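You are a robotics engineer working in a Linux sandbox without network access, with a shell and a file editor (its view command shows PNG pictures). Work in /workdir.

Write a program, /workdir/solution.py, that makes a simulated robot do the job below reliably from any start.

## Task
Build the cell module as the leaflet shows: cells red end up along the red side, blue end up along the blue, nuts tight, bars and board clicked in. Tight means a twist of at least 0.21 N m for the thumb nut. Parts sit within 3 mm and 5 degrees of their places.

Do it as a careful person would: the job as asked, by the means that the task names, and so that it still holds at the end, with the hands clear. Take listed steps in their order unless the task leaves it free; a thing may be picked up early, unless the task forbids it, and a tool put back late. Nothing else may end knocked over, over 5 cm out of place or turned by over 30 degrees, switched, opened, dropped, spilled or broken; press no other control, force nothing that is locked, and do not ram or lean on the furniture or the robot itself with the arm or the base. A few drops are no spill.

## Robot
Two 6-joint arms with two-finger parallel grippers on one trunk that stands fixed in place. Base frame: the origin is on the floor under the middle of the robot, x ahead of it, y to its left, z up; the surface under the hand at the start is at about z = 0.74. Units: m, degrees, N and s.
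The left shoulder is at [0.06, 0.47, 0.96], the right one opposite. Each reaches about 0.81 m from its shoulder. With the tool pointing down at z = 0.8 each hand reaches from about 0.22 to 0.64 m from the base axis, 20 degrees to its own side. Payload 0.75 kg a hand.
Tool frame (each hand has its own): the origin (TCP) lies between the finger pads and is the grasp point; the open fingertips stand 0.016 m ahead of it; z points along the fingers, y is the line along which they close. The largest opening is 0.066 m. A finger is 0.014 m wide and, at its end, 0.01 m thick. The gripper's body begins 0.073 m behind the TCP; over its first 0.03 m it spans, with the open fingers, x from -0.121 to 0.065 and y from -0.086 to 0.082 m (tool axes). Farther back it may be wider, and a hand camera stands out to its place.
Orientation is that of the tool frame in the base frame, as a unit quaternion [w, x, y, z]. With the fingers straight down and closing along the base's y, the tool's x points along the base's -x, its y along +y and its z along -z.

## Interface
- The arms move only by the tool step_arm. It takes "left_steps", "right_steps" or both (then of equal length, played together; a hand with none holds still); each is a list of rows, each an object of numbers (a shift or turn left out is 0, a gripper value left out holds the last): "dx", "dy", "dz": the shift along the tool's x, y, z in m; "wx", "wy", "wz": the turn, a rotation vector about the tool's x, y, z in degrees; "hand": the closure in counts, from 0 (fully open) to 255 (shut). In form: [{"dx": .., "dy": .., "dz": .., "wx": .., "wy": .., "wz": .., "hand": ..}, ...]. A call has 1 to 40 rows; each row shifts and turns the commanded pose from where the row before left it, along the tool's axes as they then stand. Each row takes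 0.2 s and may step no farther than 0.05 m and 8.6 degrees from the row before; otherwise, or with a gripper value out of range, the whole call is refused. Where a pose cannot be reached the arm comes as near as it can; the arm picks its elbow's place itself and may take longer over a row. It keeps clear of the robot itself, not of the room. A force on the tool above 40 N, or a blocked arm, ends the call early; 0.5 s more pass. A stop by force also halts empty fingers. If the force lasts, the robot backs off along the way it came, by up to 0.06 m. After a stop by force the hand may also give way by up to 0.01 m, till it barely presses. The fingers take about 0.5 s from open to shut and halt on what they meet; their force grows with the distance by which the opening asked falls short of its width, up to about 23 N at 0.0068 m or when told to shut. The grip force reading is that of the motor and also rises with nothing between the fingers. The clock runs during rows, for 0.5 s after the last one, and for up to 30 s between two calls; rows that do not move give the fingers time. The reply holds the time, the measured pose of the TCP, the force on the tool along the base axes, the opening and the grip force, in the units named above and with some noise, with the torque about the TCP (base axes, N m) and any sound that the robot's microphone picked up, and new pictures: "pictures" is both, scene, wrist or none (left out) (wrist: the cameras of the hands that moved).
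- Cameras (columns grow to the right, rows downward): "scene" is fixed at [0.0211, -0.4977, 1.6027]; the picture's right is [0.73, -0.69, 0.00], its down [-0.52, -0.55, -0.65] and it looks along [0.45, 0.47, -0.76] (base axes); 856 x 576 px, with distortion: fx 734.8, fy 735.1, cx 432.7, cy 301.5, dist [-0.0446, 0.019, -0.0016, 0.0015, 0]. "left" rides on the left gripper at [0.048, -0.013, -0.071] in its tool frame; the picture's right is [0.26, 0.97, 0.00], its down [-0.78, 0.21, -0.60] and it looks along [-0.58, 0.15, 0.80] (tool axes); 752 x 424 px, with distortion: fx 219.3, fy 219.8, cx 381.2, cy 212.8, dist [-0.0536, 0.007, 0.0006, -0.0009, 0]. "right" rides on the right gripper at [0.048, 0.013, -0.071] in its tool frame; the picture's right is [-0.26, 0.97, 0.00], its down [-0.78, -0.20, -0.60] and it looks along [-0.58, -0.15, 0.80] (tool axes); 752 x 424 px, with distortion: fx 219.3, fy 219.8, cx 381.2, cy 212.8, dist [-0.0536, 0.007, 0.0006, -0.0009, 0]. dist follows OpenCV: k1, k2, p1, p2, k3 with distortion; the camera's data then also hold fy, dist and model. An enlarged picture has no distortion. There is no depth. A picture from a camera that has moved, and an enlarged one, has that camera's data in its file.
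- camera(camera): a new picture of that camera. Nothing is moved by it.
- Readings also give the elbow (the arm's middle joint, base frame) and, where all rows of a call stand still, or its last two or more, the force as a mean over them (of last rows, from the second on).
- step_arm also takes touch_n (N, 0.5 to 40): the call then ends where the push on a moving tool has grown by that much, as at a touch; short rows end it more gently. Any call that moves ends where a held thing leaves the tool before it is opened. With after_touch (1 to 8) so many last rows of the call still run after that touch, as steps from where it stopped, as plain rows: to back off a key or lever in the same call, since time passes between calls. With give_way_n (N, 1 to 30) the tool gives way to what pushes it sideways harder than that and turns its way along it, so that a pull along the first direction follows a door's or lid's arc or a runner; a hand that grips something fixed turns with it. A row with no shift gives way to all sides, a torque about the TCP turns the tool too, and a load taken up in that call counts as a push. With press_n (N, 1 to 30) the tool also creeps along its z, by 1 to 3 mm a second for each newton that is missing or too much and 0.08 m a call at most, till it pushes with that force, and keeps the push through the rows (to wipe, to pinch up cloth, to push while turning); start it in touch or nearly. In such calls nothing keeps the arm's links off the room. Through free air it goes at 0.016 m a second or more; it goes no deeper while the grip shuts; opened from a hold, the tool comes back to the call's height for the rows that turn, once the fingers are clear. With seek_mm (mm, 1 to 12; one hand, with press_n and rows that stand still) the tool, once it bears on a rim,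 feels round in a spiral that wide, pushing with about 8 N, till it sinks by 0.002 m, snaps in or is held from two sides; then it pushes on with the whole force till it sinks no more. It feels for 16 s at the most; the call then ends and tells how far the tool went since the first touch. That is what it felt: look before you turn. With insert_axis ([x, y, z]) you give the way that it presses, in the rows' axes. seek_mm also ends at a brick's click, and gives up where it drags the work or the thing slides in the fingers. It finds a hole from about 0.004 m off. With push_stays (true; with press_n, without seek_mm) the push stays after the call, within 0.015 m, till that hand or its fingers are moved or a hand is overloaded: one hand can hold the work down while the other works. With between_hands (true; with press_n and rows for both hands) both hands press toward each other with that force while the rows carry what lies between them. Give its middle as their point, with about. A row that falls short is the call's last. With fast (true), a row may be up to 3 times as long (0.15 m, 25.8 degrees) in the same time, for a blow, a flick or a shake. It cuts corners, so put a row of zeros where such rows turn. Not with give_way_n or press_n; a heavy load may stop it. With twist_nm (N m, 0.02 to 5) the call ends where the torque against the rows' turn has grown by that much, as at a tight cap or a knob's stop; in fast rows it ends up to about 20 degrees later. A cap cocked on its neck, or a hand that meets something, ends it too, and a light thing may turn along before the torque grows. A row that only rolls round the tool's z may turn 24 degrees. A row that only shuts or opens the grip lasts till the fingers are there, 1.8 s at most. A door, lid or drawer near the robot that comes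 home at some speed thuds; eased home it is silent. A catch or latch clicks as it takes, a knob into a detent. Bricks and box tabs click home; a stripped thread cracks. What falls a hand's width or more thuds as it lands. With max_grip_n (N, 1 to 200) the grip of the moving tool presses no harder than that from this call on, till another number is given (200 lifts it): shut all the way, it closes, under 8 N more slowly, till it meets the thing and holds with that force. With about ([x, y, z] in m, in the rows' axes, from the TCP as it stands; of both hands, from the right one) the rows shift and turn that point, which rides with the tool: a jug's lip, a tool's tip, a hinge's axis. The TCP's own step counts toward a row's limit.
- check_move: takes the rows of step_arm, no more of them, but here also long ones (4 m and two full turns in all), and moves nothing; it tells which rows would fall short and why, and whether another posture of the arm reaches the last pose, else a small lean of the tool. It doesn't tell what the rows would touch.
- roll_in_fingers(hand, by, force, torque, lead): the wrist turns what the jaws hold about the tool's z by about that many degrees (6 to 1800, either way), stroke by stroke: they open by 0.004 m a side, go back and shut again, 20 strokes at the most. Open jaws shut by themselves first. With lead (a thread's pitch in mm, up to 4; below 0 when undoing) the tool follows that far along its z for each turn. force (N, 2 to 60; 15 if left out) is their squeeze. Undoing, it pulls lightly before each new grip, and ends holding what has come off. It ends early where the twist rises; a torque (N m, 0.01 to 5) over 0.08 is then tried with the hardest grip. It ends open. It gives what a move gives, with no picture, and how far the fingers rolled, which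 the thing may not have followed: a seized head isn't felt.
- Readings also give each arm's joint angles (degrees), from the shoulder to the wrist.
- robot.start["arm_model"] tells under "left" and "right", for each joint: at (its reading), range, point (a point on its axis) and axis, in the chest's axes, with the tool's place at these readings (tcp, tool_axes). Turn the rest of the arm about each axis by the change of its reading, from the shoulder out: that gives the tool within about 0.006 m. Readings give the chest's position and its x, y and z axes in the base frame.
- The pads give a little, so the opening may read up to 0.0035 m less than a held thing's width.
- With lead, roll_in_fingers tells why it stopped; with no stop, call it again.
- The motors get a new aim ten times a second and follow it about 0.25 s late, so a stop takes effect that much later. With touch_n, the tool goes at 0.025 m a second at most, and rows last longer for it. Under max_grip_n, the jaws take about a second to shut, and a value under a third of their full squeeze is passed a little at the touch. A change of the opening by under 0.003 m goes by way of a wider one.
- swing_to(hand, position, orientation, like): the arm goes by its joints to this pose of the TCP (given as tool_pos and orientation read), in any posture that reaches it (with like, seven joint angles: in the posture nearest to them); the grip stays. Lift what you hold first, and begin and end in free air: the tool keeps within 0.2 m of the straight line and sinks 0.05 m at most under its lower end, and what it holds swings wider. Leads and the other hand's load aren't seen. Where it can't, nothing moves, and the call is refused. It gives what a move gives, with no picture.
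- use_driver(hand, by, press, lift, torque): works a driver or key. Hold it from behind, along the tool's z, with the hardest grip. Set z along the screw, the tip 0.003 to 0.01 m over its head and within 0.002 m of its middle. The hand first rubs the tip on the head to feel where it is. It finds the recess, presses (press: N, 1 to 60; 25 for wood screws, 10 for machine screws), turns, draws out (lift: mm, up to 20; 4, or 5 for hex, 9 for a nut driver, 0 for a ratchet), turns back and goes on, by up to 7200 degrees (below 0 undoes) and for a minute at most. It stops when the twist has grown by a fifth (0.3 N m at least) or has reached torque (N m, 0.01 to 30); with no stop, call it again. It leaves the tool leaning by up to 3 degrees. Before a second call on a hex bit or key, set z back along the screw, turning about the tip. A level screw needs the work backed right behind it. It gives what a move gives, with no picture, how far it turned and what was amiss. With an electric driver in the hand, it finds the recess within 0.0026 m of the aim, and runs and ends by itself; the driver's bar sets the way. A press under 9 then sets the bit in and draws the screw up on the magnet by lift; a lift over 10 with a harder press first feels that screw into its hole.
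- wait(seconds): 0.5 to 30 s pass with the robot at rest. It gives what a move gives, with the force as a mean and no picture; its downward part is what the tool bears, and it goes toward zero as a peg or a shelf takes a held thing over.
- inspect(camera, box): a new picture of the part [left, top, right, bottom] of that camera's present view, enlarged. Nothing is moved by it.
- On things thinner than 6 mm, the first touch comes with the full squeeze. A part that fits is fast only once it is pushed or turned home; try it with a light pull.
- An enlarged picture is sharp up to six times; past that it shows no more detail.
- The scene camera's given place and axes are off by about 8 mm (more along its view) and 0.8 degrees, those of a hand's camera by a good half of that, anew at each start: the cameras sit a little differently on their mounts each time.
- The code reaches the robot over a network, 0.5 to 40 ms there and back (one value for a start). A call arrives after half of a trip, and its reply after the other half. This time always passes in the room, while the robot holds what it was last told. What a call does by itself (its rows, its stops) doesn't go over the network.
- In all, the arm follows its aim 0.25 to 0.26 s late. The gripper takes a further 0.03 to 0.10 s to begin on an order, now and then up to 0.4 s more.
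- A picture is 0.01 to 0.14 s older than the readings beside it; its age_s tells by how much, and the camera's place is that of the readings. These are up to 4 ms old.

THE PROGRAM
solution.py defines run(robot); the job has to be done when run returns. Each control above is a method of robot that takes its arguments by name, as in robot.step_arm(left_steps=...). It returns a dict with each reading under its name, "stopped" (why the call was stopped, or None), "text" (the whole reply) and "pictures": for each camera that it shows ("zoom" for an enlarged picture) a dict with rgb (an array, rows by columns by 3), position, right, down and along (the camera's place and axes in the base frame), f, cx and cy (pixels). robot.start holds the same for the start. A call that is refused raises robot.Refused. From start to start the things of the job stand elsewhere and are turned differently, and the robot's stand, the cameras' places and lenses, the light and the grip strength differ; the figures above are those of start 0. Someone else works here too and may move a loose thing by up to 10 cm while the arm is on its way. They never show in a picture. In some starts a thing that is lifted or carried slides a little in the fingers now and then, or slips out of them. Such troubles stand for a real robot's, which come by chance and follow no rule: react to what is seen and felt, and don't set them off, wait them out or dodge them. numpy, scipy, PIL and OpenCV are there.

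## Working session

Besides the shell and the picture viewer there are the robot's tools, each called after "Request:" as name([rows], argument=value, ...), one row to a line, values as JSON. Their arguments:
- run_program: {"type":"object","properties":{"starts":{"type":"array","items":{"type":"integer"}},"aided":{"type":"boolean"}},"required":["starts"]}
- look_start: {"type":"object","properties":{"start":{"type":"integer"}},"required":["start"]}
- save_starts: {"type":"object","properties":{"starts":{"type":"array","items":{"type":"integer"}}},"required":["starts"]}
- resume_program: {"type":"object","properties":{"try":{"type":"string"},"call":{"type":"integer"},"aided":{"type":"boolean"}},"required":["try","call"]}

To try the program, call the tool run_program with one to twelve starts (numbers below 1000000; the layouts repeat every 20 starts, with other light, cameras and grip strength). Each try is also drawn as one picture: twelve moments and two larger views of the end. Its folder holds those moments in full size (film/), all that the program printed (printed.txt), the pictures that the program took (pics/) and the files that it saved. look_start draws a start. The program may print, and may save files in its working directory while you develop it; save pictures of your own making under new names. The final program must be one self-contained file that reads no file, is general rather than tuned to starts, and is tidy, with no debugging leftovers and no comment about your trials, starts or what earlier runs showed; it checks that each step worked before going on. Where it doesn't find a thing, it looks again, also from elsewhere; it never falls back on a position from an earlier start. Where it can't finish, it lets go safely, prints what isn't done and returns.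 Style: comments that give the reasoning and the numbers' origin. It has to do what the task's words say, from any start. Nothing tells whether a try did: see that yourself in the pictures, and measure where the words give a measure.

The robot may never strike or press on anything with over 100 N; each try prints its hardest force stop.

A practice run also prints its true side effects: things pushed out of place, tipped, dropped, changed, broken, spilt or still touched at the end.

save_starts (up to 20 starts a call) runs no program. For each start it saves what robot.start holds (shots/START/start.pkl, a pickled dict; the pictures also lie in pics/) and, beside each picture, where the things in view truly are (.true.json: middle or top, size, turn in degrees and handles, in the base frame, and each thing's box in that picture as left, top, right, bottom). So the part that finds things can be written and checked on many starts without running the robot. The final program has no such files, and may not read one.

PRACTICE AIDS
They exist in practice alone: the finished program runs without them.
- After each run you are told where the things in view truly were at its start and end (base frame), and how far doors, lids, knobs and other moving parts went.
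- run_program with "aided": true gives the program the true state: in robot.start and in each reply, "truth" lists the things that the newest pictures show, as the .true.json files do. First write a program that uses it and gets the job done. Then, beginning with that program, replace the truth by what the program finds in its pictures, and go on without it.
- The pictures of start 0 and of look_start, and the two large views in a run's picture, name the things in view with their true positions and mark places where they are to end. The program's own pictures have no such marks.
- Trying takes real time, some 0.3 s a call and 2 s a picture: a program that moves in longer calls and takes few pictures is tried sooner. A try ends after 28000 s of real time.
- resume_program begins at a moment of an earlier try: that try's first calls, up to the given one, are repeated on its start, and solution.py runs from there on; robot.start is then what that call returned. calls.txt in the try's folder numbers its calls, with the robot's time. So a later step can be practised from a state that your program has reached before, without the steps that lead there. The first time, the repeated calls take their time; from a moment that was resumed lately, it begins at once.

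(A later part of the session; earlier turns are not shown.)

Request:
run_program(starts=[236,237,238,239,240,241,242,243,244,245,246,247])

```text
start 236: the program ran to its end; ended at 1407 s after 968 calls; force stops 0; side effects: none; picture: runs/031_start236/film.png
truly, at the start (base frame, m): black cell holder middle [0.33, -0.05, 0.788], turned -90.0 degrees; round cell middle [0.322, 0.358, 0.775], turned 41.0 degrees; round cell middle [0.349, 0.277, 0.78], turned -101.0 degrees; round cell middle [0.339, 0.228, 0.78], turned -101.0 degrees; round cell middle [0.308, 0.065, 0.775], turned 119.0 degrees; round cell middle [0.412, 0.316, 0.78], turned -101.0 degrees; round cell middle [0.403, 0.267, 0.78], turned -101.0 degrees; round cell middle [0.393, 0.217, 0.78], turned -101.0 degrees; round cell middle [0.394, 0.088, 0.775], turned 23.0 degrees; cooling strip middle [0.598, 0.128, 0.762], turned 13.0 degrees; white top holder middle [0.364, -0.282, 0.756], turned -108.0 degrees; thumb nut middle [0.463, -0.234, 0.749], turned 50.0 degrees; red collector bar middle [0.435, -0.086, 0.755], turned -82.0 degrees; thumb nut middle [0.516, -0.395, 0.749], turned -45.0 degrees; blue collector bar middle [0.552, -0.268, 0.755], turned -5.0 degrees; green monitor board middle [0.565, -0.006, 0.764], turned -52.0 degrees
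truly, at the end (base frame, m): black cell holder middle [0.329, -0.051, 0.788], turned -89.0 degrees; round cell middle [0.306, -0.038, 0.781], turned -22.0 degrees; round cell middle [0.353, -0.012, 0.781], turned 128.0 degrees; round cell middle [0.353, -0.038, 0.781], turned 131.0 degrees; round cell middle [0.306, -0.09, 0.781], turned -73.0 degrees; round cell middle [0.305, -0.013, 0.781], turned -154.0 degrees; round cell middle [0.354, -0.089, 0.781], turned -21.0 degrees; round cell middle [0.353, -0.064, 0.781], turned 115.0 degrees; round cell middle [0.306, -0.064, 0.781], turned -15.0 degrees; cooling strip middle [0.329, -0.051, 0.768], turned -89.0 degrees; white top holder middle [0.33, -0.051, 0.824], turned -89.0 degrees; thumb nut middle [0.329, 0.019, 0.831], turned -157.0 degrees; red collector bar middle [0.303, -0.051, 0.837], turned 91.0 degrees; thumb nut middle [0.33, -0.121, 0.83], turned -33.0 degrees; blue collector bar middle [0.358, -0.051, 0.837], turned -89.0 degrees; green monitor board middle [0.33, -0.051, 0.848], turned -89.0 degrees
left []

start 237: the program ran to its end; ended at 1379 s after 971 calls; force stops 1, the hardest at 40 N; side effects: none; picture: runs/031_start237/film.png
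truly, at the start (base frame, m): black cell holder middle [0.336, -0.119, 0.788], turned -20.0 degrees; round cell middle [0.453, 0.253, 0.775], turned -16.0 degrees; round cell middle [0.284, 0.159, 0.78], turned -92.0 degrees; round cell middle [0.282, 0.109, 0.78], turned -92.0 degrees; round cell middle [0.28, 0.059, 0.78], turned -92.0 degrees; round cell middle [0.341, 0.207, 0.78], turned -92.0 degrees; round cell middle [0.339, 0.157, 0.78], turned -92.0 degrees; round cell middle [0.337, 0.107, 0.78], turned -92.0 degrees; round cell middle [0.401, 0.085, 0.775], turned 62.0 degrees; cooling strip middle [0.534, -0.067, 0.762], turned -149.0 degrees; white top holder middle [0.371, -0.386, 0.756], turned 83.0 degrees; thumb nut middle [0.469, -0.194, 0.749], turned -153.0 degrees; red collector bar middle [0.367, -0.245, 0.755], turned -14.0 degrees; thumb nut middle [0.495, -0.269, 0.749], turned -121.0 degrees; blue collector bar middle [0.55, -0.302, 0.755], turned 86.0 degrees; green monitor board middle [0.55, -0.178, 0.764], turned -90.0 degrees
truly, at the end (base frame, m): black cell holder middle [0.336, -0.119, 0.788], turned -20.0 degrees; round cell middle [0.308, -0.083, 0.781], turned 18.0 degrees; round cell middle [0.333, -0.092, 0.781], turned 16.0 degrees; round cell middle [0.315, -0.137, 0.781], turned -169.0 degrees; round cell middle [0.291, -0.128, 0.781], turned -77.0 degrees; round cell middle [0.357, -0.101, 0.781], turned 23.0 degrees; round cell middle [0.381, -0.11, 0.781], turned 28.0 degrees; round cell middle [0.34, -0.146, 0.781], turned -162.0 degrees; round cell middle [0.364, -0.155, 0.781], turned -17.0 degrees; cooling strip middle [0.336, -0.119, 0.768], turned -20.0 degrees; white top holder middle [0.336, -0.119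, 0.824], turned -21.0 degrees; thumb nut middle [0.401, -0.144, 0.83], turned 101.0 degrees; red collector bar middle [0.326, -0.144, 0.836], turned -20.0 degrees; thumb nut middle [0.27, -0.095, 0.831], turned -59.0 degrees; blue collector bar middle [0.346, -0.093, 0.837], turned 160.0 degrees; green monitor board middle [0.336, -0.119, 0.848], turned -21.0 degrees
left []

start 238: the program ran to its end; ended at 1515 s after 990 calls; force stops 0; side effects: none; picture: runs/031_start238/film.png
truly, at the start (base frame, m): black cell holder middle [0.375, -0.141, 0.788], turned -175.0 degrees; round cell middle [0.338, 0.156, 0.775], turned -43.0 degrees; round cell middle [0.505, 0.186, 0.78], turned -89.0 degrees; round cell middle [0.505, 0.136, 0.78], turned -89.0 degrees; round cell middle [0.506, 0.086, 0.78], turned -89.0 degrees; round cell middle [0.559, 0.237, 0.78], turned -89.0 degrees; round cell middle [0.56, 0.187, 0.78], turned -89.0 degrees; round cell middle [0.56, 0.137, 0.78], turned -89.0 degrees; round cell middle [0.419, 0.003, 0.775], turned 51.0 degrees; cooling strip middle [0.58, -0.024, 0.762], turned 173.0 degrees; white top holder middle [0.379, -0.348, 0.756], turned 132.0 degrees; thumb nut middle [0.55, -0.269, 0.749], turned -151.0 degrees; red collector bar middle [0.412, -0.227, 0.755], turned 178.0 degrees; thumb nut middle [0.639, -0.306, 0.749], turned -14.0 degrees; blue collector bar middle [0.534, -0.374, 0.755], turned -168.0 degrees; green monitor board middle [0.582, -0.195, 0.764], turned -83.0 degrees
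truly, at the end (base frame, m): black cell holder middle [0.375, -0.141, 0.788], turned -175.0 degrees; round cell middle [0.386, -0.116, 0.781], turned -102.0 degrees; round cell middle [0.36, -0.119, 0.781], turned -148.0 degrees; round cell middle [0.364, -0.166, 0.781], turned 66.0 degrees; round cell middle [0.334, -0.121, 0.781], turned -129.0 degrees; round cell middle [0.39, -0.164, 0.781], turned 49.0 degrees; round cell middle [0.338, -0.169, 0.781], turned -122.0 degrees; round cell middle [0.412, -0.114, 0.781], turned -82.0 degrees; cooling strip middle [0.375, -0.141, 0.768], turned -175.0 degrees; white top holder middle [0.375, -0.142, 0.824], turned -175.0 degrees; thumb nut middle [0.445, -0.135, 0.831], turned 58.0 degrees; red collector bar middle [0.372, -0.114, 0.837], turned -175.0 degrees; thumb nut middle [0.305, -0.147, 0.83], turned -153.0 degrees; blue collector bar middle [0.377, -0.169, 0.837], turned -175.0 degrees; green monitor board middle [0.375, -0.142, 0.848], turned 5.0 degrees
left []

start 239: the program ran to its end; ended at 1693 s after 1189 calls; force stops 0; side effects: none; picture: runs/031_start239/film.png
truly, at the start (base frame, m): black cell holder middle [0.363, -0.09, 0.788], turned 89.0 degrees; round cell middle [0.279, 0.355, 0.775], turned 147.0 degrees; round cell middle [0.385, 0.255, 0.78], turned -92.0 degrees; round cell middle [0.383, 0.205, 0.78], turned -92.0 degrees; round cell middle [0.381, 0.155, 0.78], turned -92.0 degrees; round cell middle [0.442, 0.303, 0.78], turned -92.0 degrees; round cell middle [0.44, 0.253, 0.78], turned -92.0 degrees; round cell middle [0.438, 0.203, 0.78], turned -92.0 degrees; round cell middle [0.506, 0.106, 0.775], turned 62.0 degrees; cooling strip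 middle [0.283, 0.152, 0.762], turned 72.0 degrees; white top holder middle [0.337, -0.316, 0.756], turned -66.0 degrees; thumb nut middle [0.483, -0.099, 0.749], turned -15.0 degrees; red collector bar middle [0.47, -0.261, 0.755], turned -30.0 degrees; thumb nut middle [0.463, -0.157, 0.749], turned 163.0 degrees; blue collector bar middle [0.585, -0.221, 0.755], turned -174.0 degrees; green monitor board middle [0.581, -0.014, 0.764], turned -121.0 degrees
truly, at the end (base frame, m): black cell holder middle [0.363, -0.094, 0.788], turned 88.0 degrees; round cell middle [0.338, -0.132, 0.781], turned 175.0 degrees; round cell middle [0.338, -0.105, 0.781], turned 145.0 degrees; round cell middle [0.387, -0.056, 0.781], turned -60.0 degrees; round cell middle [0.387, -0.081, 0.781], turned -58.0 degrees; round cell middle [0.339, -0.08, 0.781], turned 131.0 degrees; round cell middle [0.339, -0.054, 0.781], turned 149.0 degrees; round cell middle [0.386, -0.133, 0.781], turned -56.0 degrees; round cell middle [0.386, -0.107, 0.781], turned 96.0 degrees; cooling strip middle [0.363, -0.094, 0.768], turned -91.0 degrees; white top holder middle [0.362, -0.093, 0.824], turned 88.0 degrees; thumb nut middle [0.361, -0.164, 0.831], turned -177.0 degrees; red collector bar middle [0.39, -0.094, 0.837], turned -92.0 degrees; thumb nut middle [0.365, -0.024, 0.83], turned -135.0 degrees; blue collector bar middle [0.335, -0.092, 0.837], turned -92.0 degrees; green monitor board middle [0.362, -0.093, 0.848], turned -92.0 degrees
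left []

start 240: the program ran to its end; ended at 1320 s after 903 calls; force stops 0; side effects: none; picture: runs/031_start240/film.png
truly, at the start (base frame, m): black cell holder middle [0.356, -0.038, 0.788], turned 84.0 degrees; round cell middle [0.339, 0.288, 0.775], turned 59.0 degrees; round cell middle [0.457, 0.302, 0.78], turned -76.0 degrees; round cell middle [0.469, 0.253, 0.78], turned -76.0 degrees; round cell middle [0.324, 0.088, 0.775], turned -92.0 degrees; round cell middle [0.498, 0.364, 0.78], turned -76.0 degrees; round cell middle [0.51, 0.315, 0.78], turned -76.0 degrees; round cell middle [0.522, 0.267, 0.78], turned -76.0 degrees; round cell middle [0.513, -0.029, 0.775], turned 141.0 degrees; cooling strip middle [0.527, 0.107, 0.762], turned 43.0 degrees; white top holder middle [0.372, -0.243, 0.756], turned -62.0 degrees; thumb nut middle [0.463, -0.114, 0.749], turned 174.0 degrees; red collector bar middle [0.49, -0.405, 0.755], turned 101.0 degrees; thumb nut middle [0.536, -0.279, 0.749], turned -122.0 degrees; blue collector bar middle [0.593, -0.28, 0.755], turned -79.0 degrees; green monitor board middle [0.502, -0.183, 0.764], turned -88.0 degrees
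truly, at the end (base frame, m): black cell holder middle [0.357, -0.04, 0.788], turned 82.0 degrees; round cell middle [0.385, -0.005, 0.781], turned 18.0 degrees; round cell middle [0.328, -0.076, 0.781], turned 29.0 degrees; round cell middle [0.378, -0.056, 0.781], turned -101.0 degrees; round cell middle [0.375, -0.082, 0.781], turned -13.0 degrees; round cell middle [0.331, -0.05, 0.781], turned 116.0 degrees; round cell middle [0.335, -0.024, 0.781], turned 133.0 degrees; round cell middle [0.382, -0.031, 0.781], turned -97.0 degrees; round cell middle [0.338, 0.001, 0.781], turned 149.0 degrees; cooling strip middle [0.356, -0.041, 0.768], turned -97.0 degrees; white top holder middle [0.356, -0.04, 0.824], turned 82.0 degrees; thumb nut middle [0.366, 0.029, 0.83], turned -105.0 degrees; red collector bar middle [0.383, -0.044, 0.837], turned 83.0 degrees; thumb nut middle [0.347, -0.11, 0.831], turned 68.0 degrees; blue collector bar middle [0.329, -0.036, 0.837], turned -97.0 degrees; green monitor board middle [0.356, -0.04, 0.848], turned -97.0 degrees
left []

start 241: the program ran to its end; ended at 1320 s after 912 calls; force stops 0; side effects: none; picture: runs/031_start241/film.png
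truly, at the start (base frame, m): black cell holder middle [0.326, 0.051, 0.788], turned -87.0 degrees; round cell middle [0.339, 0.448, 0.775], turned -99.0 degrees; round cell middle [0.352, 0.325, 0.78], turned -90.0 degrees; round cell middle [0.352, 0.275, 0.78], turned -90.0 degrees; round cell middle [0.274, 0.189, 0.775], turned 176.0 degrees; round cell middle [0.538, 0.272, 0.775], turned 90.0 degrees; round cell middle [0.407, 0.325, 0.78], turned -90.0 degrees; round cell middle [0.407, 0.275, 0.78], turned -90.0 degrees; round cell middle [0.41, 0.059, 0.775], turned -147.0 degrees; cooling strip middle [0.561, -0.17, 0.762], turned 160.0 degrees; white top holder middle [0.335, -0.263, 0.756], turned -121.0 degrees; thumb nut middle [0.438, 0.129, 0.749], turned -89.0 degrees; red collector bar middle [0.442, -0.198, 0.755], turned -95.0 degrees; thumb nut middle [0.413, -0.035, 0.749], turned -135.0 degrees; blue collector bar middle [0.53, -0.265, 0.755], turned 83.0 degrees; green monitor board middle [0.495, -0.031, 0.764], turned -96.0 degrees
truly, at the end (base frame, m): black cell holder middle [0.324, 0.048, 0.788], turned -88.0 degrees; round cell middle [0.299, 0.086, 0.781], turned -87.0 degrees; round cell middle [0.302, 0.008, 0.781], turned -120.0 degrees; round cell middle [0.347, 0.088, 0.781], turned 127.0 degrees; round cell middle [0.301, 0.034, 0.781], turned 151.0 degrees; round cell middle [0.3, 0.06, 0.781], turned 41.0 degrees; round cell middle [0.35, 0.01, 0.781], turned 144.0 degrees; round cell middle [0.349, 0.036, 0.781], turned 118.0 degrees; round cell middle [0.348, 0.062, 0.781], turned 175.0 degrees; cooling strip middle [0.324, 0.048, 0.768], turned -88.0 degrees; white top holder middle [0.325, 0.048, 0.824], turned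 -88.0 degrees; thumb nut middle [0.322, 0.118, 0.831], turned -131.0 degrees; red collector bar middle [0.298, 0.047, 0.837], turned -88.0 degrees; thumb nut middle [0.327, -0.022, 0.83], turned 56.0 degrees; blue collector bar middle [0.353, 0.049, 0.836], turned 92.0 degrees; green monitor board middle [0.325, 0.048, 0.848], turned -88.0 degrees
left []

start 242: the program ran to its end; ended at 1582 s after 1095 calls; force stops 0; side effects: none; picture: runs/031_start242/film.png
truly, at the start (base frame, m): black cell holder middle [0.436, -0.086, 0.788], turned -93.0 degrees; round cell middle [0.378, 0.261, 0.775], turned 169.0 degrees; round cell middle [0.452, 0.225, 0.78], turned -90.0 degrees; round cell middle [0.452, 0.175, 0.78], turned -90.0 degrees; round cell middle [0.501, 0.042, 0.775], turned -5.0 degrees; round cell middle [0.652, 0.225, 0.775], turned -53.0 degrees; round cell middle [0.507, 0.225, 0.78], turned -90.0 degrees; round cell middle [0.507, 0.175, 0.78], turned -90.0 degrees; round cell middle [0.694, -0.071, 0.775], turned 160.0 degrees; cooling strip middle [0.607, 0.145, 0.762], turned -148.0 degrees; white top holder middle [0.431, -0.324, 0.756], turned -90.0 degrees; thumb nut middle [0.609, -0.034, 0.749], turned 128.0 degrees; red collector bar middle [0.522, -0.184, 0.755], turned 90.0 degrees; thumb nut middle [0.615, -0.236, 0.749], turned -76.0 degrees; blue collector bar middle [0.55, -0.418, 0.755], turned 57.0 degrees; green monitor board middle [0.569, -0.16, 0.764], turned -82.0 degrees
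truly, at the end (base frame, m): black cell holder middle [0.419, -0.091, 0.788], turned -81.0 degrees; round cell middle [0.437, -0.049, 0.781], turned -109.0 degrees; round cell middle [0.389, -0.056, 0.781], turned -74.0 degrees; round cell middle [0.397, -0.108, 0.781], turned -87.0 degrees; round cell middle [0.44, -0.075, 0.781], turned 47.0 degrees; round cell middle [0.444, -0.1, 0.781], turned 124.0 degrees; round cell middle [0.393, -0.082, 0.781], turned -121.0 degrees; round cell middle [0.401, -0.133, 0.781], turned -68.0 degrees; round cell middle [0.448, -0.126, 0.781], turned 23.0 degrees; cooling strip middle [0.419, -0.091, 0.768], turned 98.0 degrees; white top holder middle [0.419, -0.091, 0.824], turned -81.0 degrees; thumb nut middle [0.429, -0.161, 0.83], turned -22.0 degrees; red collector bar middle [0.392, -0.095, 0.837], turned 99.0 degrees; thumb nut middle [0.408, -0.022, 0.831], turned 10.0 degrees; blue collector bar middle [0.446, -0.087, 0.837], turned 99.0 degrees; green monitor board middle [0.419, -0.091, 0.848], turned -81.0 degrees
left []

start 243: the program ran to its end; ended at 1512 s after 1033 calls; force stops 0; side effects: none; picture: runs/031_start243/film.png
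truly, at the start (base frame, m): black cell holder middle [0.382, -0.172, 0.788], turned -141.0 degrees; round cell middle [0.349, 0.307, 0.775], turned 35.0 degrees; round cell middle [0.375, 0.141, 0.78], turned -109.0 degrees; round cell middle [0.358, 0.094, 0.78], turned -109.0 degrees; round cell middle [0.342, 0.047, 0.78], turned -109.0 degrees; round cell middle [0.424, 0.301, 0.775], turned 104.0 degrees; round cell middle [0.427, 0.123, 0.78], turned -109.0 degrees; round cell middle [0.41, 0.076, 0.78], turned -109.0 degrees; round cell middle [0.596, -0.093, 0.775], turned -16.0 degrees; cooling strip middle [0.55, 0.079, 0.762], turned 3.0 degrees; white top holder middle [0.412, -0.462, 0.756], turned -72.0 degrees; thumb nut middle [0.538, -0.15, 0.749], turned -2.0 degrees; red collector bar middle [0.597, -0.423, 0.755], turned 72.0 degrees; thumb nut middle [0.648, -0.324, 0.749], turned -153.0 degrees; blue collector bar middle [0.441, -0.298, 0.755], turned -177.0 degrees; green monitor board middle [0.611, -0.174, 0.764], turned -53.0 degrees
truly, at the end (base frame, m): black cell holder middle [0.385, -0.171, 0.788], turned -139.0 degrees; round cell middle [0.43, -0.163, 0.781], turned -20.0 degrees; round cell middle [0.34, -0.178, 0.781], turned -132.0 degrees; round cell middle [0.379, -0.144, 0.781], turned -127.0 degrees; round cell middle [0.399, -0.127, 0.781], turned 141.0 degrees; round cell middle [0.411, -0.18, 0.781], turned -90.0 degrees; round cell middle [0.391, -0.197, 0.781], turned 114.0 degrees; round cell middle [0.36, -0.161, 0.781], turned -124.0 degrees; round cell middle [0.371, -0.214, 0.781], turned 97.0 degrees; cooling strip middle [0.385, -0.171, 0.768], turned 41.0 degrees; white top holder middle [0.385, -0.171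, 0.824], turned -139.0 degrees; thumb nut middle [0.438, -0.125, 0.831], turned -163.0 degrees; red collector bar middle [0.367, -0.151, 0.837], turned -139.0 degrees; thumb nut middle [0.332, -0.216, 0.83], turned 179.0 degrees; blue collector bar middle [0.403, -0.192, 0.837], turned -139.0 degrees; green monitor board middle [0.385, -0.172, 0.848], turned 41.0 degrees
left []

start 244: the program ran to its end; ended at 1728 s after 1124 calls; force stops 0; side effects: none; picture: runs/031_start244/film.png
truly, at the start (base frame, m): black cell holder middle [0.395, 0.055, 0.788], turned -6.0 degrees; round cell middle [0.349, 0.368, 0.775], turned -115.0 degrees; round cell middle [0.373, 0.316, 0.78], turned -111.0 degrees; round cell middle [0.355, 0.269, 0.78], turned -111.0 degrees; round cell middle [0.338, 0.223, 0.78], turned -111.0 degrees; round cell middle [0.442, 0.344, 0.78], turned -111.0 degrees; round cell middle [0.424, 0.297, 0.78], turned -111.0 degrees; round cell middle [0.407, 0.25, 0.78], turned -111.0 degrees; round cell middle [0.526, 0.119, 0.775], turned -140.0 degrees; cooling strip middle [0.366, -0.08, 0.762], turned 135.0 degrees; white top holder middle [0.384, -0.239, 0.756], turned 81.0 degrees; thumb nut middle [0.457, -0.047, 0.749], turned -96.0 degrees; red collector bar middle [0.549, -0.19, 0.755], turned 157.0 degrees; thumb nut middle [0.655, -0.105, 0.749], turned -146.0 degrees; blue collector bar middle [0.53, -0.361, 0.755], turned 118.0 degrees; green monitor board middle [0.599, 0.032, 0.764], turned -105.0 degrees
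truly, at the end (base frame, m): black cell holder middle [0.392, 0.072, 0.788], turned 3.0 degrees; round cell middle [0.432, 0.05, 0.781], turned -95.0 degrees; round cell middle [0.355, 0.047, 0.781], turned -101.0 degrees; round cell middle [0.406, 0.049, 0.781], turned -82.0 degrees; round cell middle [0.381, 0.048, 0.781], turned -48.0 degrees; round cell middle [0.404, 0.097, 0.781], turned -148.0 degrees; round cell middle [0.378, 0.096, 0.781], turned 3.0 degrees; round cell middle [0.352, 0.094, 0.781], turned -102.0 degrees; round cell middle [0.43, 0.098, 0.781], turned -132.0 degrees; cooling strip middle [0.392, 0.072, 0.768], turned 3.0 degrees; white top holder middle [0.392, 0.073, 0.824], turned 3.0 degrees; thumb nut middle [0.322, 0.069, 0.831], turned -47.0 degrees; red collector bar middle [0.393, 0.045, 0.837], turned -177.0 degrees; thumb nut middle [0.462, 0.075, 0.83], turned 85.0 degrees; blue collector bar middle [0.391, 0.1, 0.836], turned 3.0 degrees; green monitor board middle [0.392, 0.073, 0.848], turned -177.0 degrees
left []

start 245: the program ran to its end; ended at 1517 s after 1020 calls; force stops 0; side effects: none; picture: runs/031_start245/film.png
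truly, at the start (base frame, m): black cell holder middle [0.367, -0.1, 0.788], turned -3.0 degrees; round cell middle [0.494, 0.221, 0.775], turned -155.0 degrees; round cell middle [0.355, 0.179, 0.78], turned -90.0 degrees; round cell middle [0.354, 0.129, 0.78], turned -90.0 degrees; round cell middle [0.354, 0.079, 0.78], turned -90.0 degrees; round cell middle [0.552, 0.217, 0.775], turned 34.0 degrees; round cell middle [0.41, 0.179, 0.78], turned -90.0 degrees; round cell middle [0.409, 0.129, 0.78], turned -90.0 degrees; round cell middle [0.488, 0.092, 0.775], turned -2.0 degrees; cooling strip middle [0.575, 0.028, 0.762], turned 117.0 degrees; white top holder middle [0.386, -0.245, 0.756], turned -153.0 degrees; thumb nut middle [0.531, -0.244, 0.749], turned -14.0 degrees; red collector bar middle [0.476, -0.364, 0.755], turned 28.0 degrees; thumb nut middle [0.629, -0.337, 0.749], turned 126.0 degrees; blue collector bar middle [0.537, -0.094, 0.755], turned -75.0 degrees; green monitor board middle [0.605, -0.214, 0.764], turned -83.0 degrees
truly, at the end (base frame, m): black cell holder middle [0.369, -0.097, 0.788], turned -3.0 degrees; round cell middle [0.407, -0.123, 0.781], turned 115.0 degrees; round cell middle [0.383, -0.074, 0.781], turned 49.0 degrees; round cell middle [0.381, -0.122, 0.781], turned 29.0 degrees; round cell middle [0.329, -0.119, 0.781], turned -69.0 degrees; round cell middle [0.331, -0.071, 0.781], turned -19.0 degrees; round cell middle [0.357, -0.072, 0.781], turned 59.0 degrees; round cell middle [0.355, -0.12, 0.781], turned 7.0 degrees; round cell middle [0.409, -0.075, 0.781], turned -43.0 degrees; cooling strip middle [0.369, -0.097, 0.768], turned 176.0 degrees; white top holder middle [0.369, -0.096, 0.824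], turned -3.0 degrees; thumb nut middle [0.299, -0.093, 0.831], turned -21.0 degrees; red collector bar middle [0.368, -0.124, 0.837], turned 177.0 degrees; thumb nut middle [0.439, -0.101, 0.83], turned 139.0 degrees; blue collector bar middle [0.371, -0.069, 0.836], turned -3.0 degrees; green monitor board middle [0.369, -0.096, 0.848], turned -3.0 degrees
left []

start 246: the program ran to its end; ended at 1417 s after 948 calls; force stops 0; side effects: none; picture: runs/031_start246/film.png
truly, at the start (base frame, m): black cell holder middle [0.441, -0.133, 0.788], turned -92.0 degrees; round cell middle [0.287, 0.273, 0.775], turned -179.0 degrees; round cell middle [0.402, 0.175, 0.78], turned -90.0 degrees; round cell middle [0.402, 0.125, 0.78], turned -90.0 degrees; round cell middle [0.402, 0.075, 0.78], turned -90.0 degrees; round cell middle [0.457, 0.225, 0.78], turned -90.0 degrees; round cell middle [0.457, 0.175, 0.78], turned -90.0 degrees; round cell middle [0.457, 0.125, 0.78], turned -90.0 degrees; round cell middle [0.584, -0.029, 0.775], turned 61.0 degrees; cooling strip middle [0.602, -0.37, 0.762], turned -60.0 degrees; white top holder middle [0.327, -0.322, 0.756], turned -98.0 degrees; thumb nut middle [0.595, -0.263, 0.749], turned -173.0 degrees; red collector bar middle [0.417, -0.368, 0.755], turned -102.0 degrees; thumb nut middle [0.537, -0.122, 0.749], turned 77.0 degrees; blue collector bar middle [0.496, -0.409, 0.755], turned -56.0 degrees; green monitor board middle [0.642, -0.175, 0.764], turned -76.0 degrees
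truly, at the end (base frame, m): black cell holder middle [0.438, -0.137, 0.788], turned -92.0 degrees; round cell middle [0.415, -0.124, 0.781], turned 20.0 degrees; round cell middle [0.464, -0.1, 0.781], turned 132.0 degrees; round cell middle [0.414, -0.149, 0.781], turned -47.0 degrees; round cell middle [0.416, -0.098, 0.781], turned -154.0 degrees; round cell middle [0.462, -0.151, 0.781], turned 127.0 degrees; round cell middle [0.413, -0.175, 0.781], turned -34.0 degrees; round cell middle [0.461, -0.177, 0.781], turned -38.0 degrees; cooling strip middle [0.438, -0.138, 0.768], turned 87.0 degrees; white top holder middle [0.439, -0.137, 0.824], turned -93.0 degrees; thumb nut middle [0.441, -0.067, 0.831], turned -81.0 degrees; red collector bar middle [0.411, -0.136, 0.837], turned -93.0 degrees; thumb nut middle [0.435, -0.207, 0.83], turned -33.0 degrees; blue collector bar middle [0.466, -0.139, 0.837], turned -93.0 degrees; green monitor board middle [0.439, -0.137, 0.848], turned -92.0 degrees; cell rack middle [0.429, 0.15, 0.751], turned -90.0 degrees
left []

start 247: the program ran to its end; ended at 1395 s after 988 calls; force stops 0; side effects: none; picture: runs/031_start247/film.png
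truly, at the start (base frame, m): black cell holder middle [0.379, -0.086, 0.788], turned 138.0 degrees; round cell middle [0.336, 0.242, 0.775], turned 161.0 degrees; round cell middle [0.357, 0.154, 0.78], turned -76.0 degrees; round cell middle [0.369, 0.105, 0.78], turned -76.0 degrees; round cell middle [0.381, 0.057, 0.78], turned -76.0 degrees; round cell middle [0.399, 0.216, 0.78], turned -76.0 degrees; round cell middle [0.411, 0.167, 0.78], turned -76.0 degrees; round cell middle [0.423, 0.118, 0.78], turned -76.0 degrees; round cell middle [0.572, 0.001, 0.775], turned 30.0 degrees; cooling strip middle [0.559, -0.125, 0.762], turned -36.0 degrees; white top holder middle [0.345, -0.488, 0.756], turned 132.0 degrees; thumb nut middle [0.579, -0.302, 0.749], turned -42.0 degrees; red collector bar middle [0.352, -0.247, 0.755], turned 73.0 degrees; thumb nut middle [0.405, -0.353, 0.749], turned 177.0 degrees; blue collector bar middle [0.455, -0.293, 0.755], turned -103.0 degrees; green monitor board middle [0.52, -0.281, 0.764], turned -91.0 degrees
truly, at the end (base frame, m): black cell holder middle [0.383, -0.084, 0.788], turned 138.0 degrees; round cell middle [0.37, -0.04, 0.781], turned -1.0 degrees; round cell middle [0.376, -0.11, 0.781], turned 164.0 degrees; round cell middle [0.409, -0.075, 0.781], turned -86.0 degrees; round cell middle [0.428, -0.093, 0.781], turned -126.0 degrees; round cell middle [0.396, -0.128, 0.781], turned 72.0 degrees; round cell middle [0.357, -0.093, 0.781], turned -174.0 degrees; round cell middle [0.389, -0.057, 0.781], turned -55.0 degrees; round cell middle [0.338, -0.075, 0.781], turned 47.0 degrees; cooling strip middle [0.383, -0.083, 0.768], turned -42.0 degrees; white top holder middle [0.383, -0.084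, 0.824], turned 137.0 degrees; thumb nut middle [0.331, -0.037, 0.83], turned -112.0 degrees; red collector bar middle [0.401, -0.064, 0.837], turned 137.0 degrees; thumb nut middle [0.435, -0.131, 0.83], turned 177.0 degrees; blue collector bar middle [0.364, -0.105, 0.836], turned -43.0 degrees; green monitor board middle [0.382, -0.084, 0.848], turned -43.0 degrees
left []
```

```bash
cd /workdir && dev/S 031 170 12; grep -c pressed runs/031_*/log.txt; grep -h "firm" runs/031_*/log.txt | cut -c1-100 | head -60
```

```text
== 031_start236
END [] 3 cpu 136
== 031_start237
875 t=1249 TROUBLE the red bar wouldn't go in
888 t=1267 searched []
END [] 3 cpu 152
== 031_start238
END [] 3 cpu 148
== 031_start239
  !#1114 heard: thud
1114 t=1580 TROUBLE the blue bar slipped out of the right hand
1126 t=1595 searched []
  !#1175 heard: pop
END [] 3 cpu 162
== 031_start240
END [] 3 cpu 125
== 031_start241
END [] 3 cpu 126
== 031_start242
565 t=904 drawn 0.0071 (-33.1 -10.2 0.0)
END [] 3 cpu 160
== 031_start243
35 t=97 TROUBLE the strip was no longer where it had been seen
38 t=103 searched []
END [] 3 cpu 158
== 031_start244
593 t=951 TROUBLE the right arm can't reach a pose on its way
699 t=1126 drawn 0.007 (-3.6 27.0 0.0)
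END [] 3 cpu 172
== 031_start245
END [] 3 cpu 147
== 031_start246
END [] 3 cpu 141
== 031_start247
340 t=528 TROUBLE the cell slipped out of the left hand
353 t=544 searched []
END [] 3 cpu 142
runs/031_start236/log.txt:0
runs/031_start237/log.txt:0
runs/031_start238/log.txt:0
runs/031_start239/log.txt:1
runs/031_start240/log.txt:0
runs/031_start241/log.txt:0
runs/031_start242/log.txt:0
runs/031_start243/log.txt:0
runs/031_start244/log.txt:0
runs/031_start245/log.txt:0
runs/031_start246/log.txt:0
runs/031_start247/log.txt:0
815 t=1201 firm 3 (0.1 -0.4 -0.1)
863 t=1256 firm 9 (-0.0 0.2 -0.7)
879 t=1282 firm 1 (-0.2 0.1 -0.1)
752 t=1116 firm 3 (-0.1 0.1 -0.2)
823 t=1183 firm 17 (-0.9 0.5 -1.1)
838 t=1204 firm 1 (0.2 0.0 -0.1)
842 t=1327 firm 4 (0.8 0.8 -0.2)
887 t=1373 firm 11 (1.0 0.8 0.1)
902 t=1398 firm 1 (0.5 0.2 -0.1)
916 t=1372 firm 6 (-0.7 -0.0 -0.7)
1047 t=1488 firm 23 (-0.4 -0.3 -0.9)
1071 t=1519 firm 5 (-2.2 -0.3 -1.6)
736 t=1108 firm 3 (-0.1 0.5 -0.7)
797 t=1169 firm 13 (1.3 0.2 -0.5)
816 t=1199 firm 2 (-0.1 0.5 -0.3)
734 t=1098 firm 2 (0.2 0.1 -0.7)
806 t=1170 firm 15 (0.8 0.4 -1.0)
822 t=1197 firm 1 (0.7 0.0 -0.5)
926 t=1385 firm 3 (-0.3 0.5 -0.1)
984 t=1443 firm 15 (2.1 -0.3 -2.4)
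1007 t=1471 firm 3 (-1.8 1.8 -1.2)
894 t=1336 firm 4 (-3.3 -0.6 -0.4)
929 t=1372 firm 8 (-1.3 -1.0 0.4)
944 t=1392 firm 1 (0.0 -0.1 0.0)
912 t=1428 firm 7 (0.7 1.8 -2.5)
974 t=1492 firm 7 (-0.3 -0.5 -1.4)
991 t=1519 firm 1 (-1.3 -1.4 -2.7)
1006 t=1538 firm 3 (0.1 0.4 -2.6)
847 t=1299 firm 3 (-0.1 1.0 -0.0)
919 t=1370 firm 11 (-1.1 1.5 -1.1)
934 t=1392 firm 1 (-0.4 0.1 0.0)
792 t=1227 firm 2 (0.1 0.6 -0.6)
842 t=1278 firm 7 (1.2 0.4 -0.5)
859 t=1301 firm 1 (-0.0 0.0 -0.3)
807 t=1176 firm 3 (-0.8 -0.7 -0.7)
883 t=1253 firm 15 (0.1 -0.1 -0.4)
902 t=1279 firm 1 (-0.4 -0.6 -0.8)
```

View /workdir/runs/031_start242/film.png

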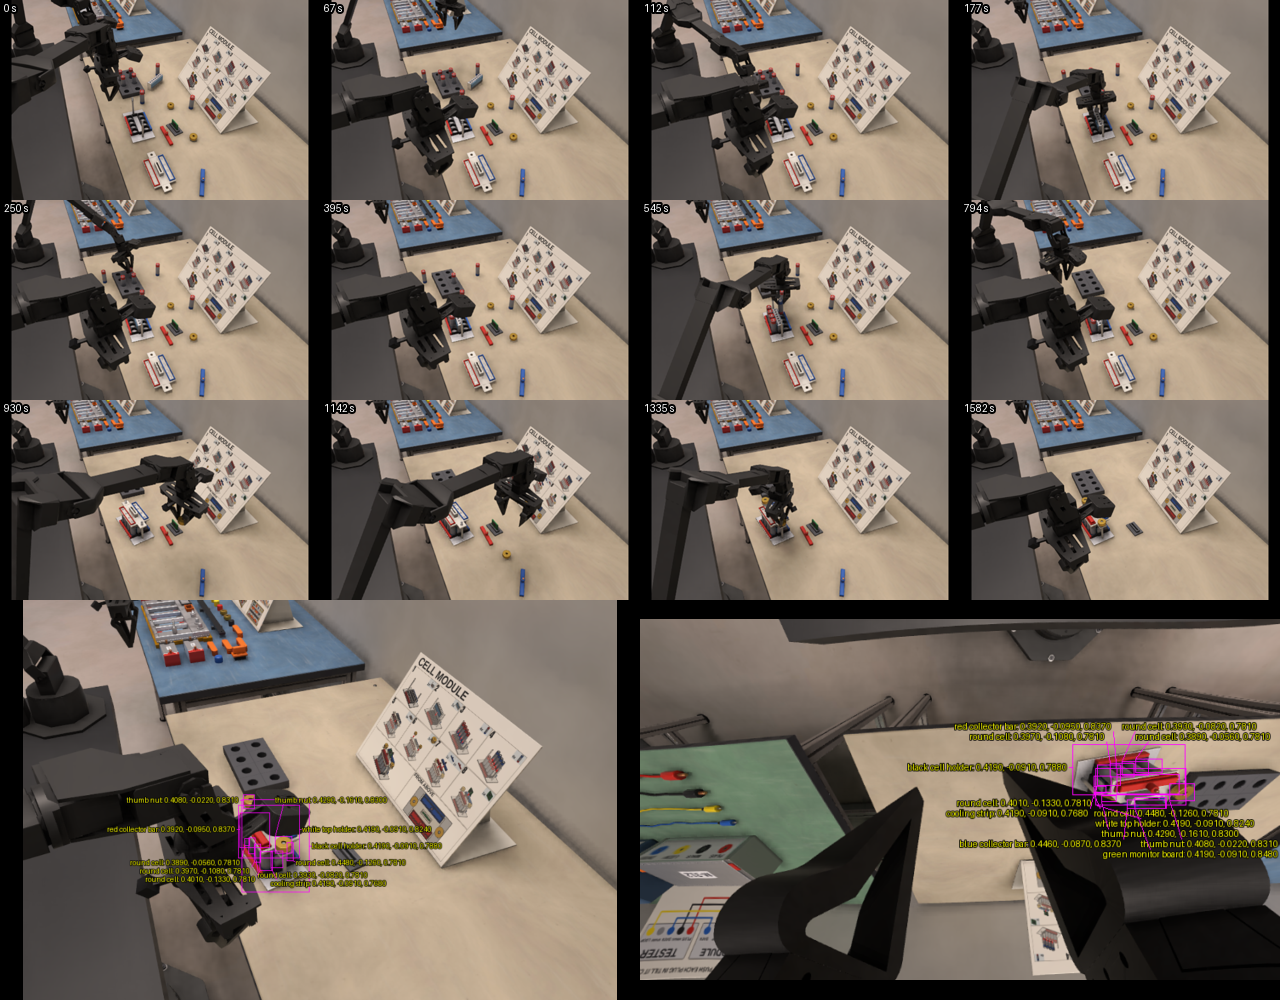

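```bash
cd /workdir && dev/W 031 244 560 720 170 | head -70; echo; dev/W 031 237 845 900 170 | head -50
```

```text
569 t=912 sunk [0.3 0.7 -0.4|-0.1 -0.2 0.1] 0
   look#571 3 top=0.59/0.65/0.7 
571 t=913 held part not found
571 t=913 seen [-0.1 -1.1 -0.1|0.1 0.1 0.5]
   look#575 5 top=0.58/0.65/0.7 top=0.58/0.65/0.7 
575 t=921 left [0.1 -0.2 -0.1|-0.0 0.1 0.1] verdict 3 0
575 t=921 fetch nut right 0 cost 7.981 (459.2 -48.9 749.3)
584 t=935 took nut [-0.1 -0.8 1.1|0.0 -0.0 0.1] 0.0287
   look#586 1 nut=0.94/0.85/0.9 
586 t=936 deliver right 0 3.326 6.326
   look#590 2 nut=0.85/0.97/0.9 
   look#592 3 nut=0.74/0.93/0.9 
593 t=951 above [-0.4 1.6 20.4|2.6 -0.7 0.4]
593 t=951 TROUBLE the right arm can't reach a pose on its way
595 t=954 deliver right 0 2.96 inf
   look#598 4 nut=1.00/1.01/0.9 
   look#600 4 nut=0.97/1.00/0.9 
601 t=964 above [-2.9 0.8 7.8|1.2 -0.5 0.1]
608 t=970 sunk [-0.3 0.9 -2.2|0.2 -0.2 -0.0] 0
   look#610 3 nut=0.75/0.99/0.8 
610 t=971 seen [0.1 0.4 -1.5|0.2 -0.2 -0.1]
614 t=976 left [-0.2 -0.2 -0.2|0.2 -0.7 0.0] verdict 3 0
621 t=996 slack 7.54 (397.9 52.2 739.9) -6.313
624 t=1000 grip 0.0295 [-0.3 0.2 -0.4|-0.2 -0.1 0.1]
631 t=1011 slack 6.603 (398.0 51.9 739.9) -6.345
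634 t=1016 grip 0.0288 [-0.1 -0.0 0.4|-0.2 -0.1 -0.1]
641 t=1027 slack 5.654 (398.1 51.8 739.8) -6.427
644 t=1032 grip 0.029 [0.1 -0.1 1.3|-0.0 -0.1 -0.1]
651 t=1044 slack 4.753 (398.1 51.8 739.8) -6.447
654 t=1048 grip 0.0289 [-0.0 0.5 -1.1|0.2 0.1 0.6]
661 t=1061 slack 3.948 (398.1 51.8 739.8) -6.453
664 t=1066 grip 0.0285 [-0.2 -0.0 -0.9|-0.0 0.1 -0.1]
671 t=1077 slack 2.912 (397.9 51.7 739.8) -6.565
674 t=1082 grip 0.0285 [-0.0 0.1 0.1|0.1 0.2 0.1]
681 t=1094 slack 2.025 (397.9 51.8 739.7) -6.63
684 t=1099 grip 0.0284 [-0.0 0.9 0.4|0.0 -0.2 0.3]
691 t=1111 slack 1.096 (397.7 52.1 739.7) -6.913
699 t=1126 drawn 0.007 (-3.6 27.0 0.0)
702 t=1130 fetch nut right 32 cost 8.797 (656.7 -108.0 749.4)
   look#708 1 leaflet=0.24/0.99/0.2 
711 t=1155 took nut [-1.3 0.5 -0.3|0.1 -0.4 -0.2] 0.0297
   look#713 1 nut=0.89/0.82/0.9 
713 t=1156 deliver right 32 inf 7.321
   look#717 4 nut=0.66/0.64/0.9 nut=0.94/0.90/0.9 cell=0.41/0.90/0.2 
   bare 1 199

   look#847 4 cell=0.33/0.48/0.2 
  !#852 stops so far: 1, the hardest at 40 N / stopped in row 1 (right hand): the force on the tool passed its limit at 40 N (the readings are from after the stop); the c
852 t=1222 took red bar [-0.3 0.2 -0.3|0.1 -0.2 -0.2] 0.0145
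   look#854 1 red bar=0.07/0.33/0.8 
854 t=1223 held part not found
854 t=1223 deliver right 0 0.4808 inf
   look#858 7 red bar=0.56/0.84/0.8 red bar=0.55/0.84/0.8 red bar=0.38/0.45/0.8 
858 t=1231 held part not found
   look#860 7 red bar=0.03/0.37/0.8 red bar=0.20/0.60/0.8 red bar=0.45/0.61/0.7 
860 t=1234 held part not found
861 t=1237 above [0.3 0.6 11.3|-0.1 0.1 -0.1]
870 t=1244 sunk [-0.3 -1.3 -11.8|-0.2 -0.1 0.1] 0
   look#872 4 red bar=0.41/0.54/0.7 red bar=0.06/0.63/0.7 
872 t=1244 held part not found
872 t=1244 seen [-0.3 -0.3 -11.9|-0.4 0.0 0.2]
   look#875 7 red bar=0.42/0.66/0.7 
875 t=1249 held part not found
875 t=1249 TROUBLE the red bar wouldn't go in
   look#879 5 red bar=0.11/0.73/0.7 red bar=0.14/0.55/0.7 
   ranked#879 red bar x1 2.00R(363.4 -248.2 755.3)t0 y165 1.99R(361.9 -247.8 755.3)t0 y-15
   look#885 4 holder=0.64/0.90/0.4 cell=0.00/0.28/0.2 
   look#888 4 cell=0.00/0.29/0.4 
   ranked#888 red bar x3 1.99R(363.0 -248.5 755.3)t0 y165 1.99R(363.0 -248.5 755.3)t0 y165 1.99R(363.0 -248.5 755.3)t0 y-15 1.99R(363.0 -248.5 755.3)t0 y-15
888 t=1267 recognised red bar 1.987
888 t=1267 searched []
888 t=1267 fetch red bar right 0 cost 1.157 (363.0 -248.5 755.3)
   look#891 6 holder=0.69/0.96/0.3 +red bar=1.00/1.00/1.0 nut=0.65/0.96/0.6 cell=0.35/0.42/0.3 
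896 t=1282 took red bar [0.7 0.2 0.1|-0.2 0.2 0.4] 0.0114
   look#898 1 red bar=1.00/0.99/0.5 
898 t=1283 deliver right 0 1.289 inf
```

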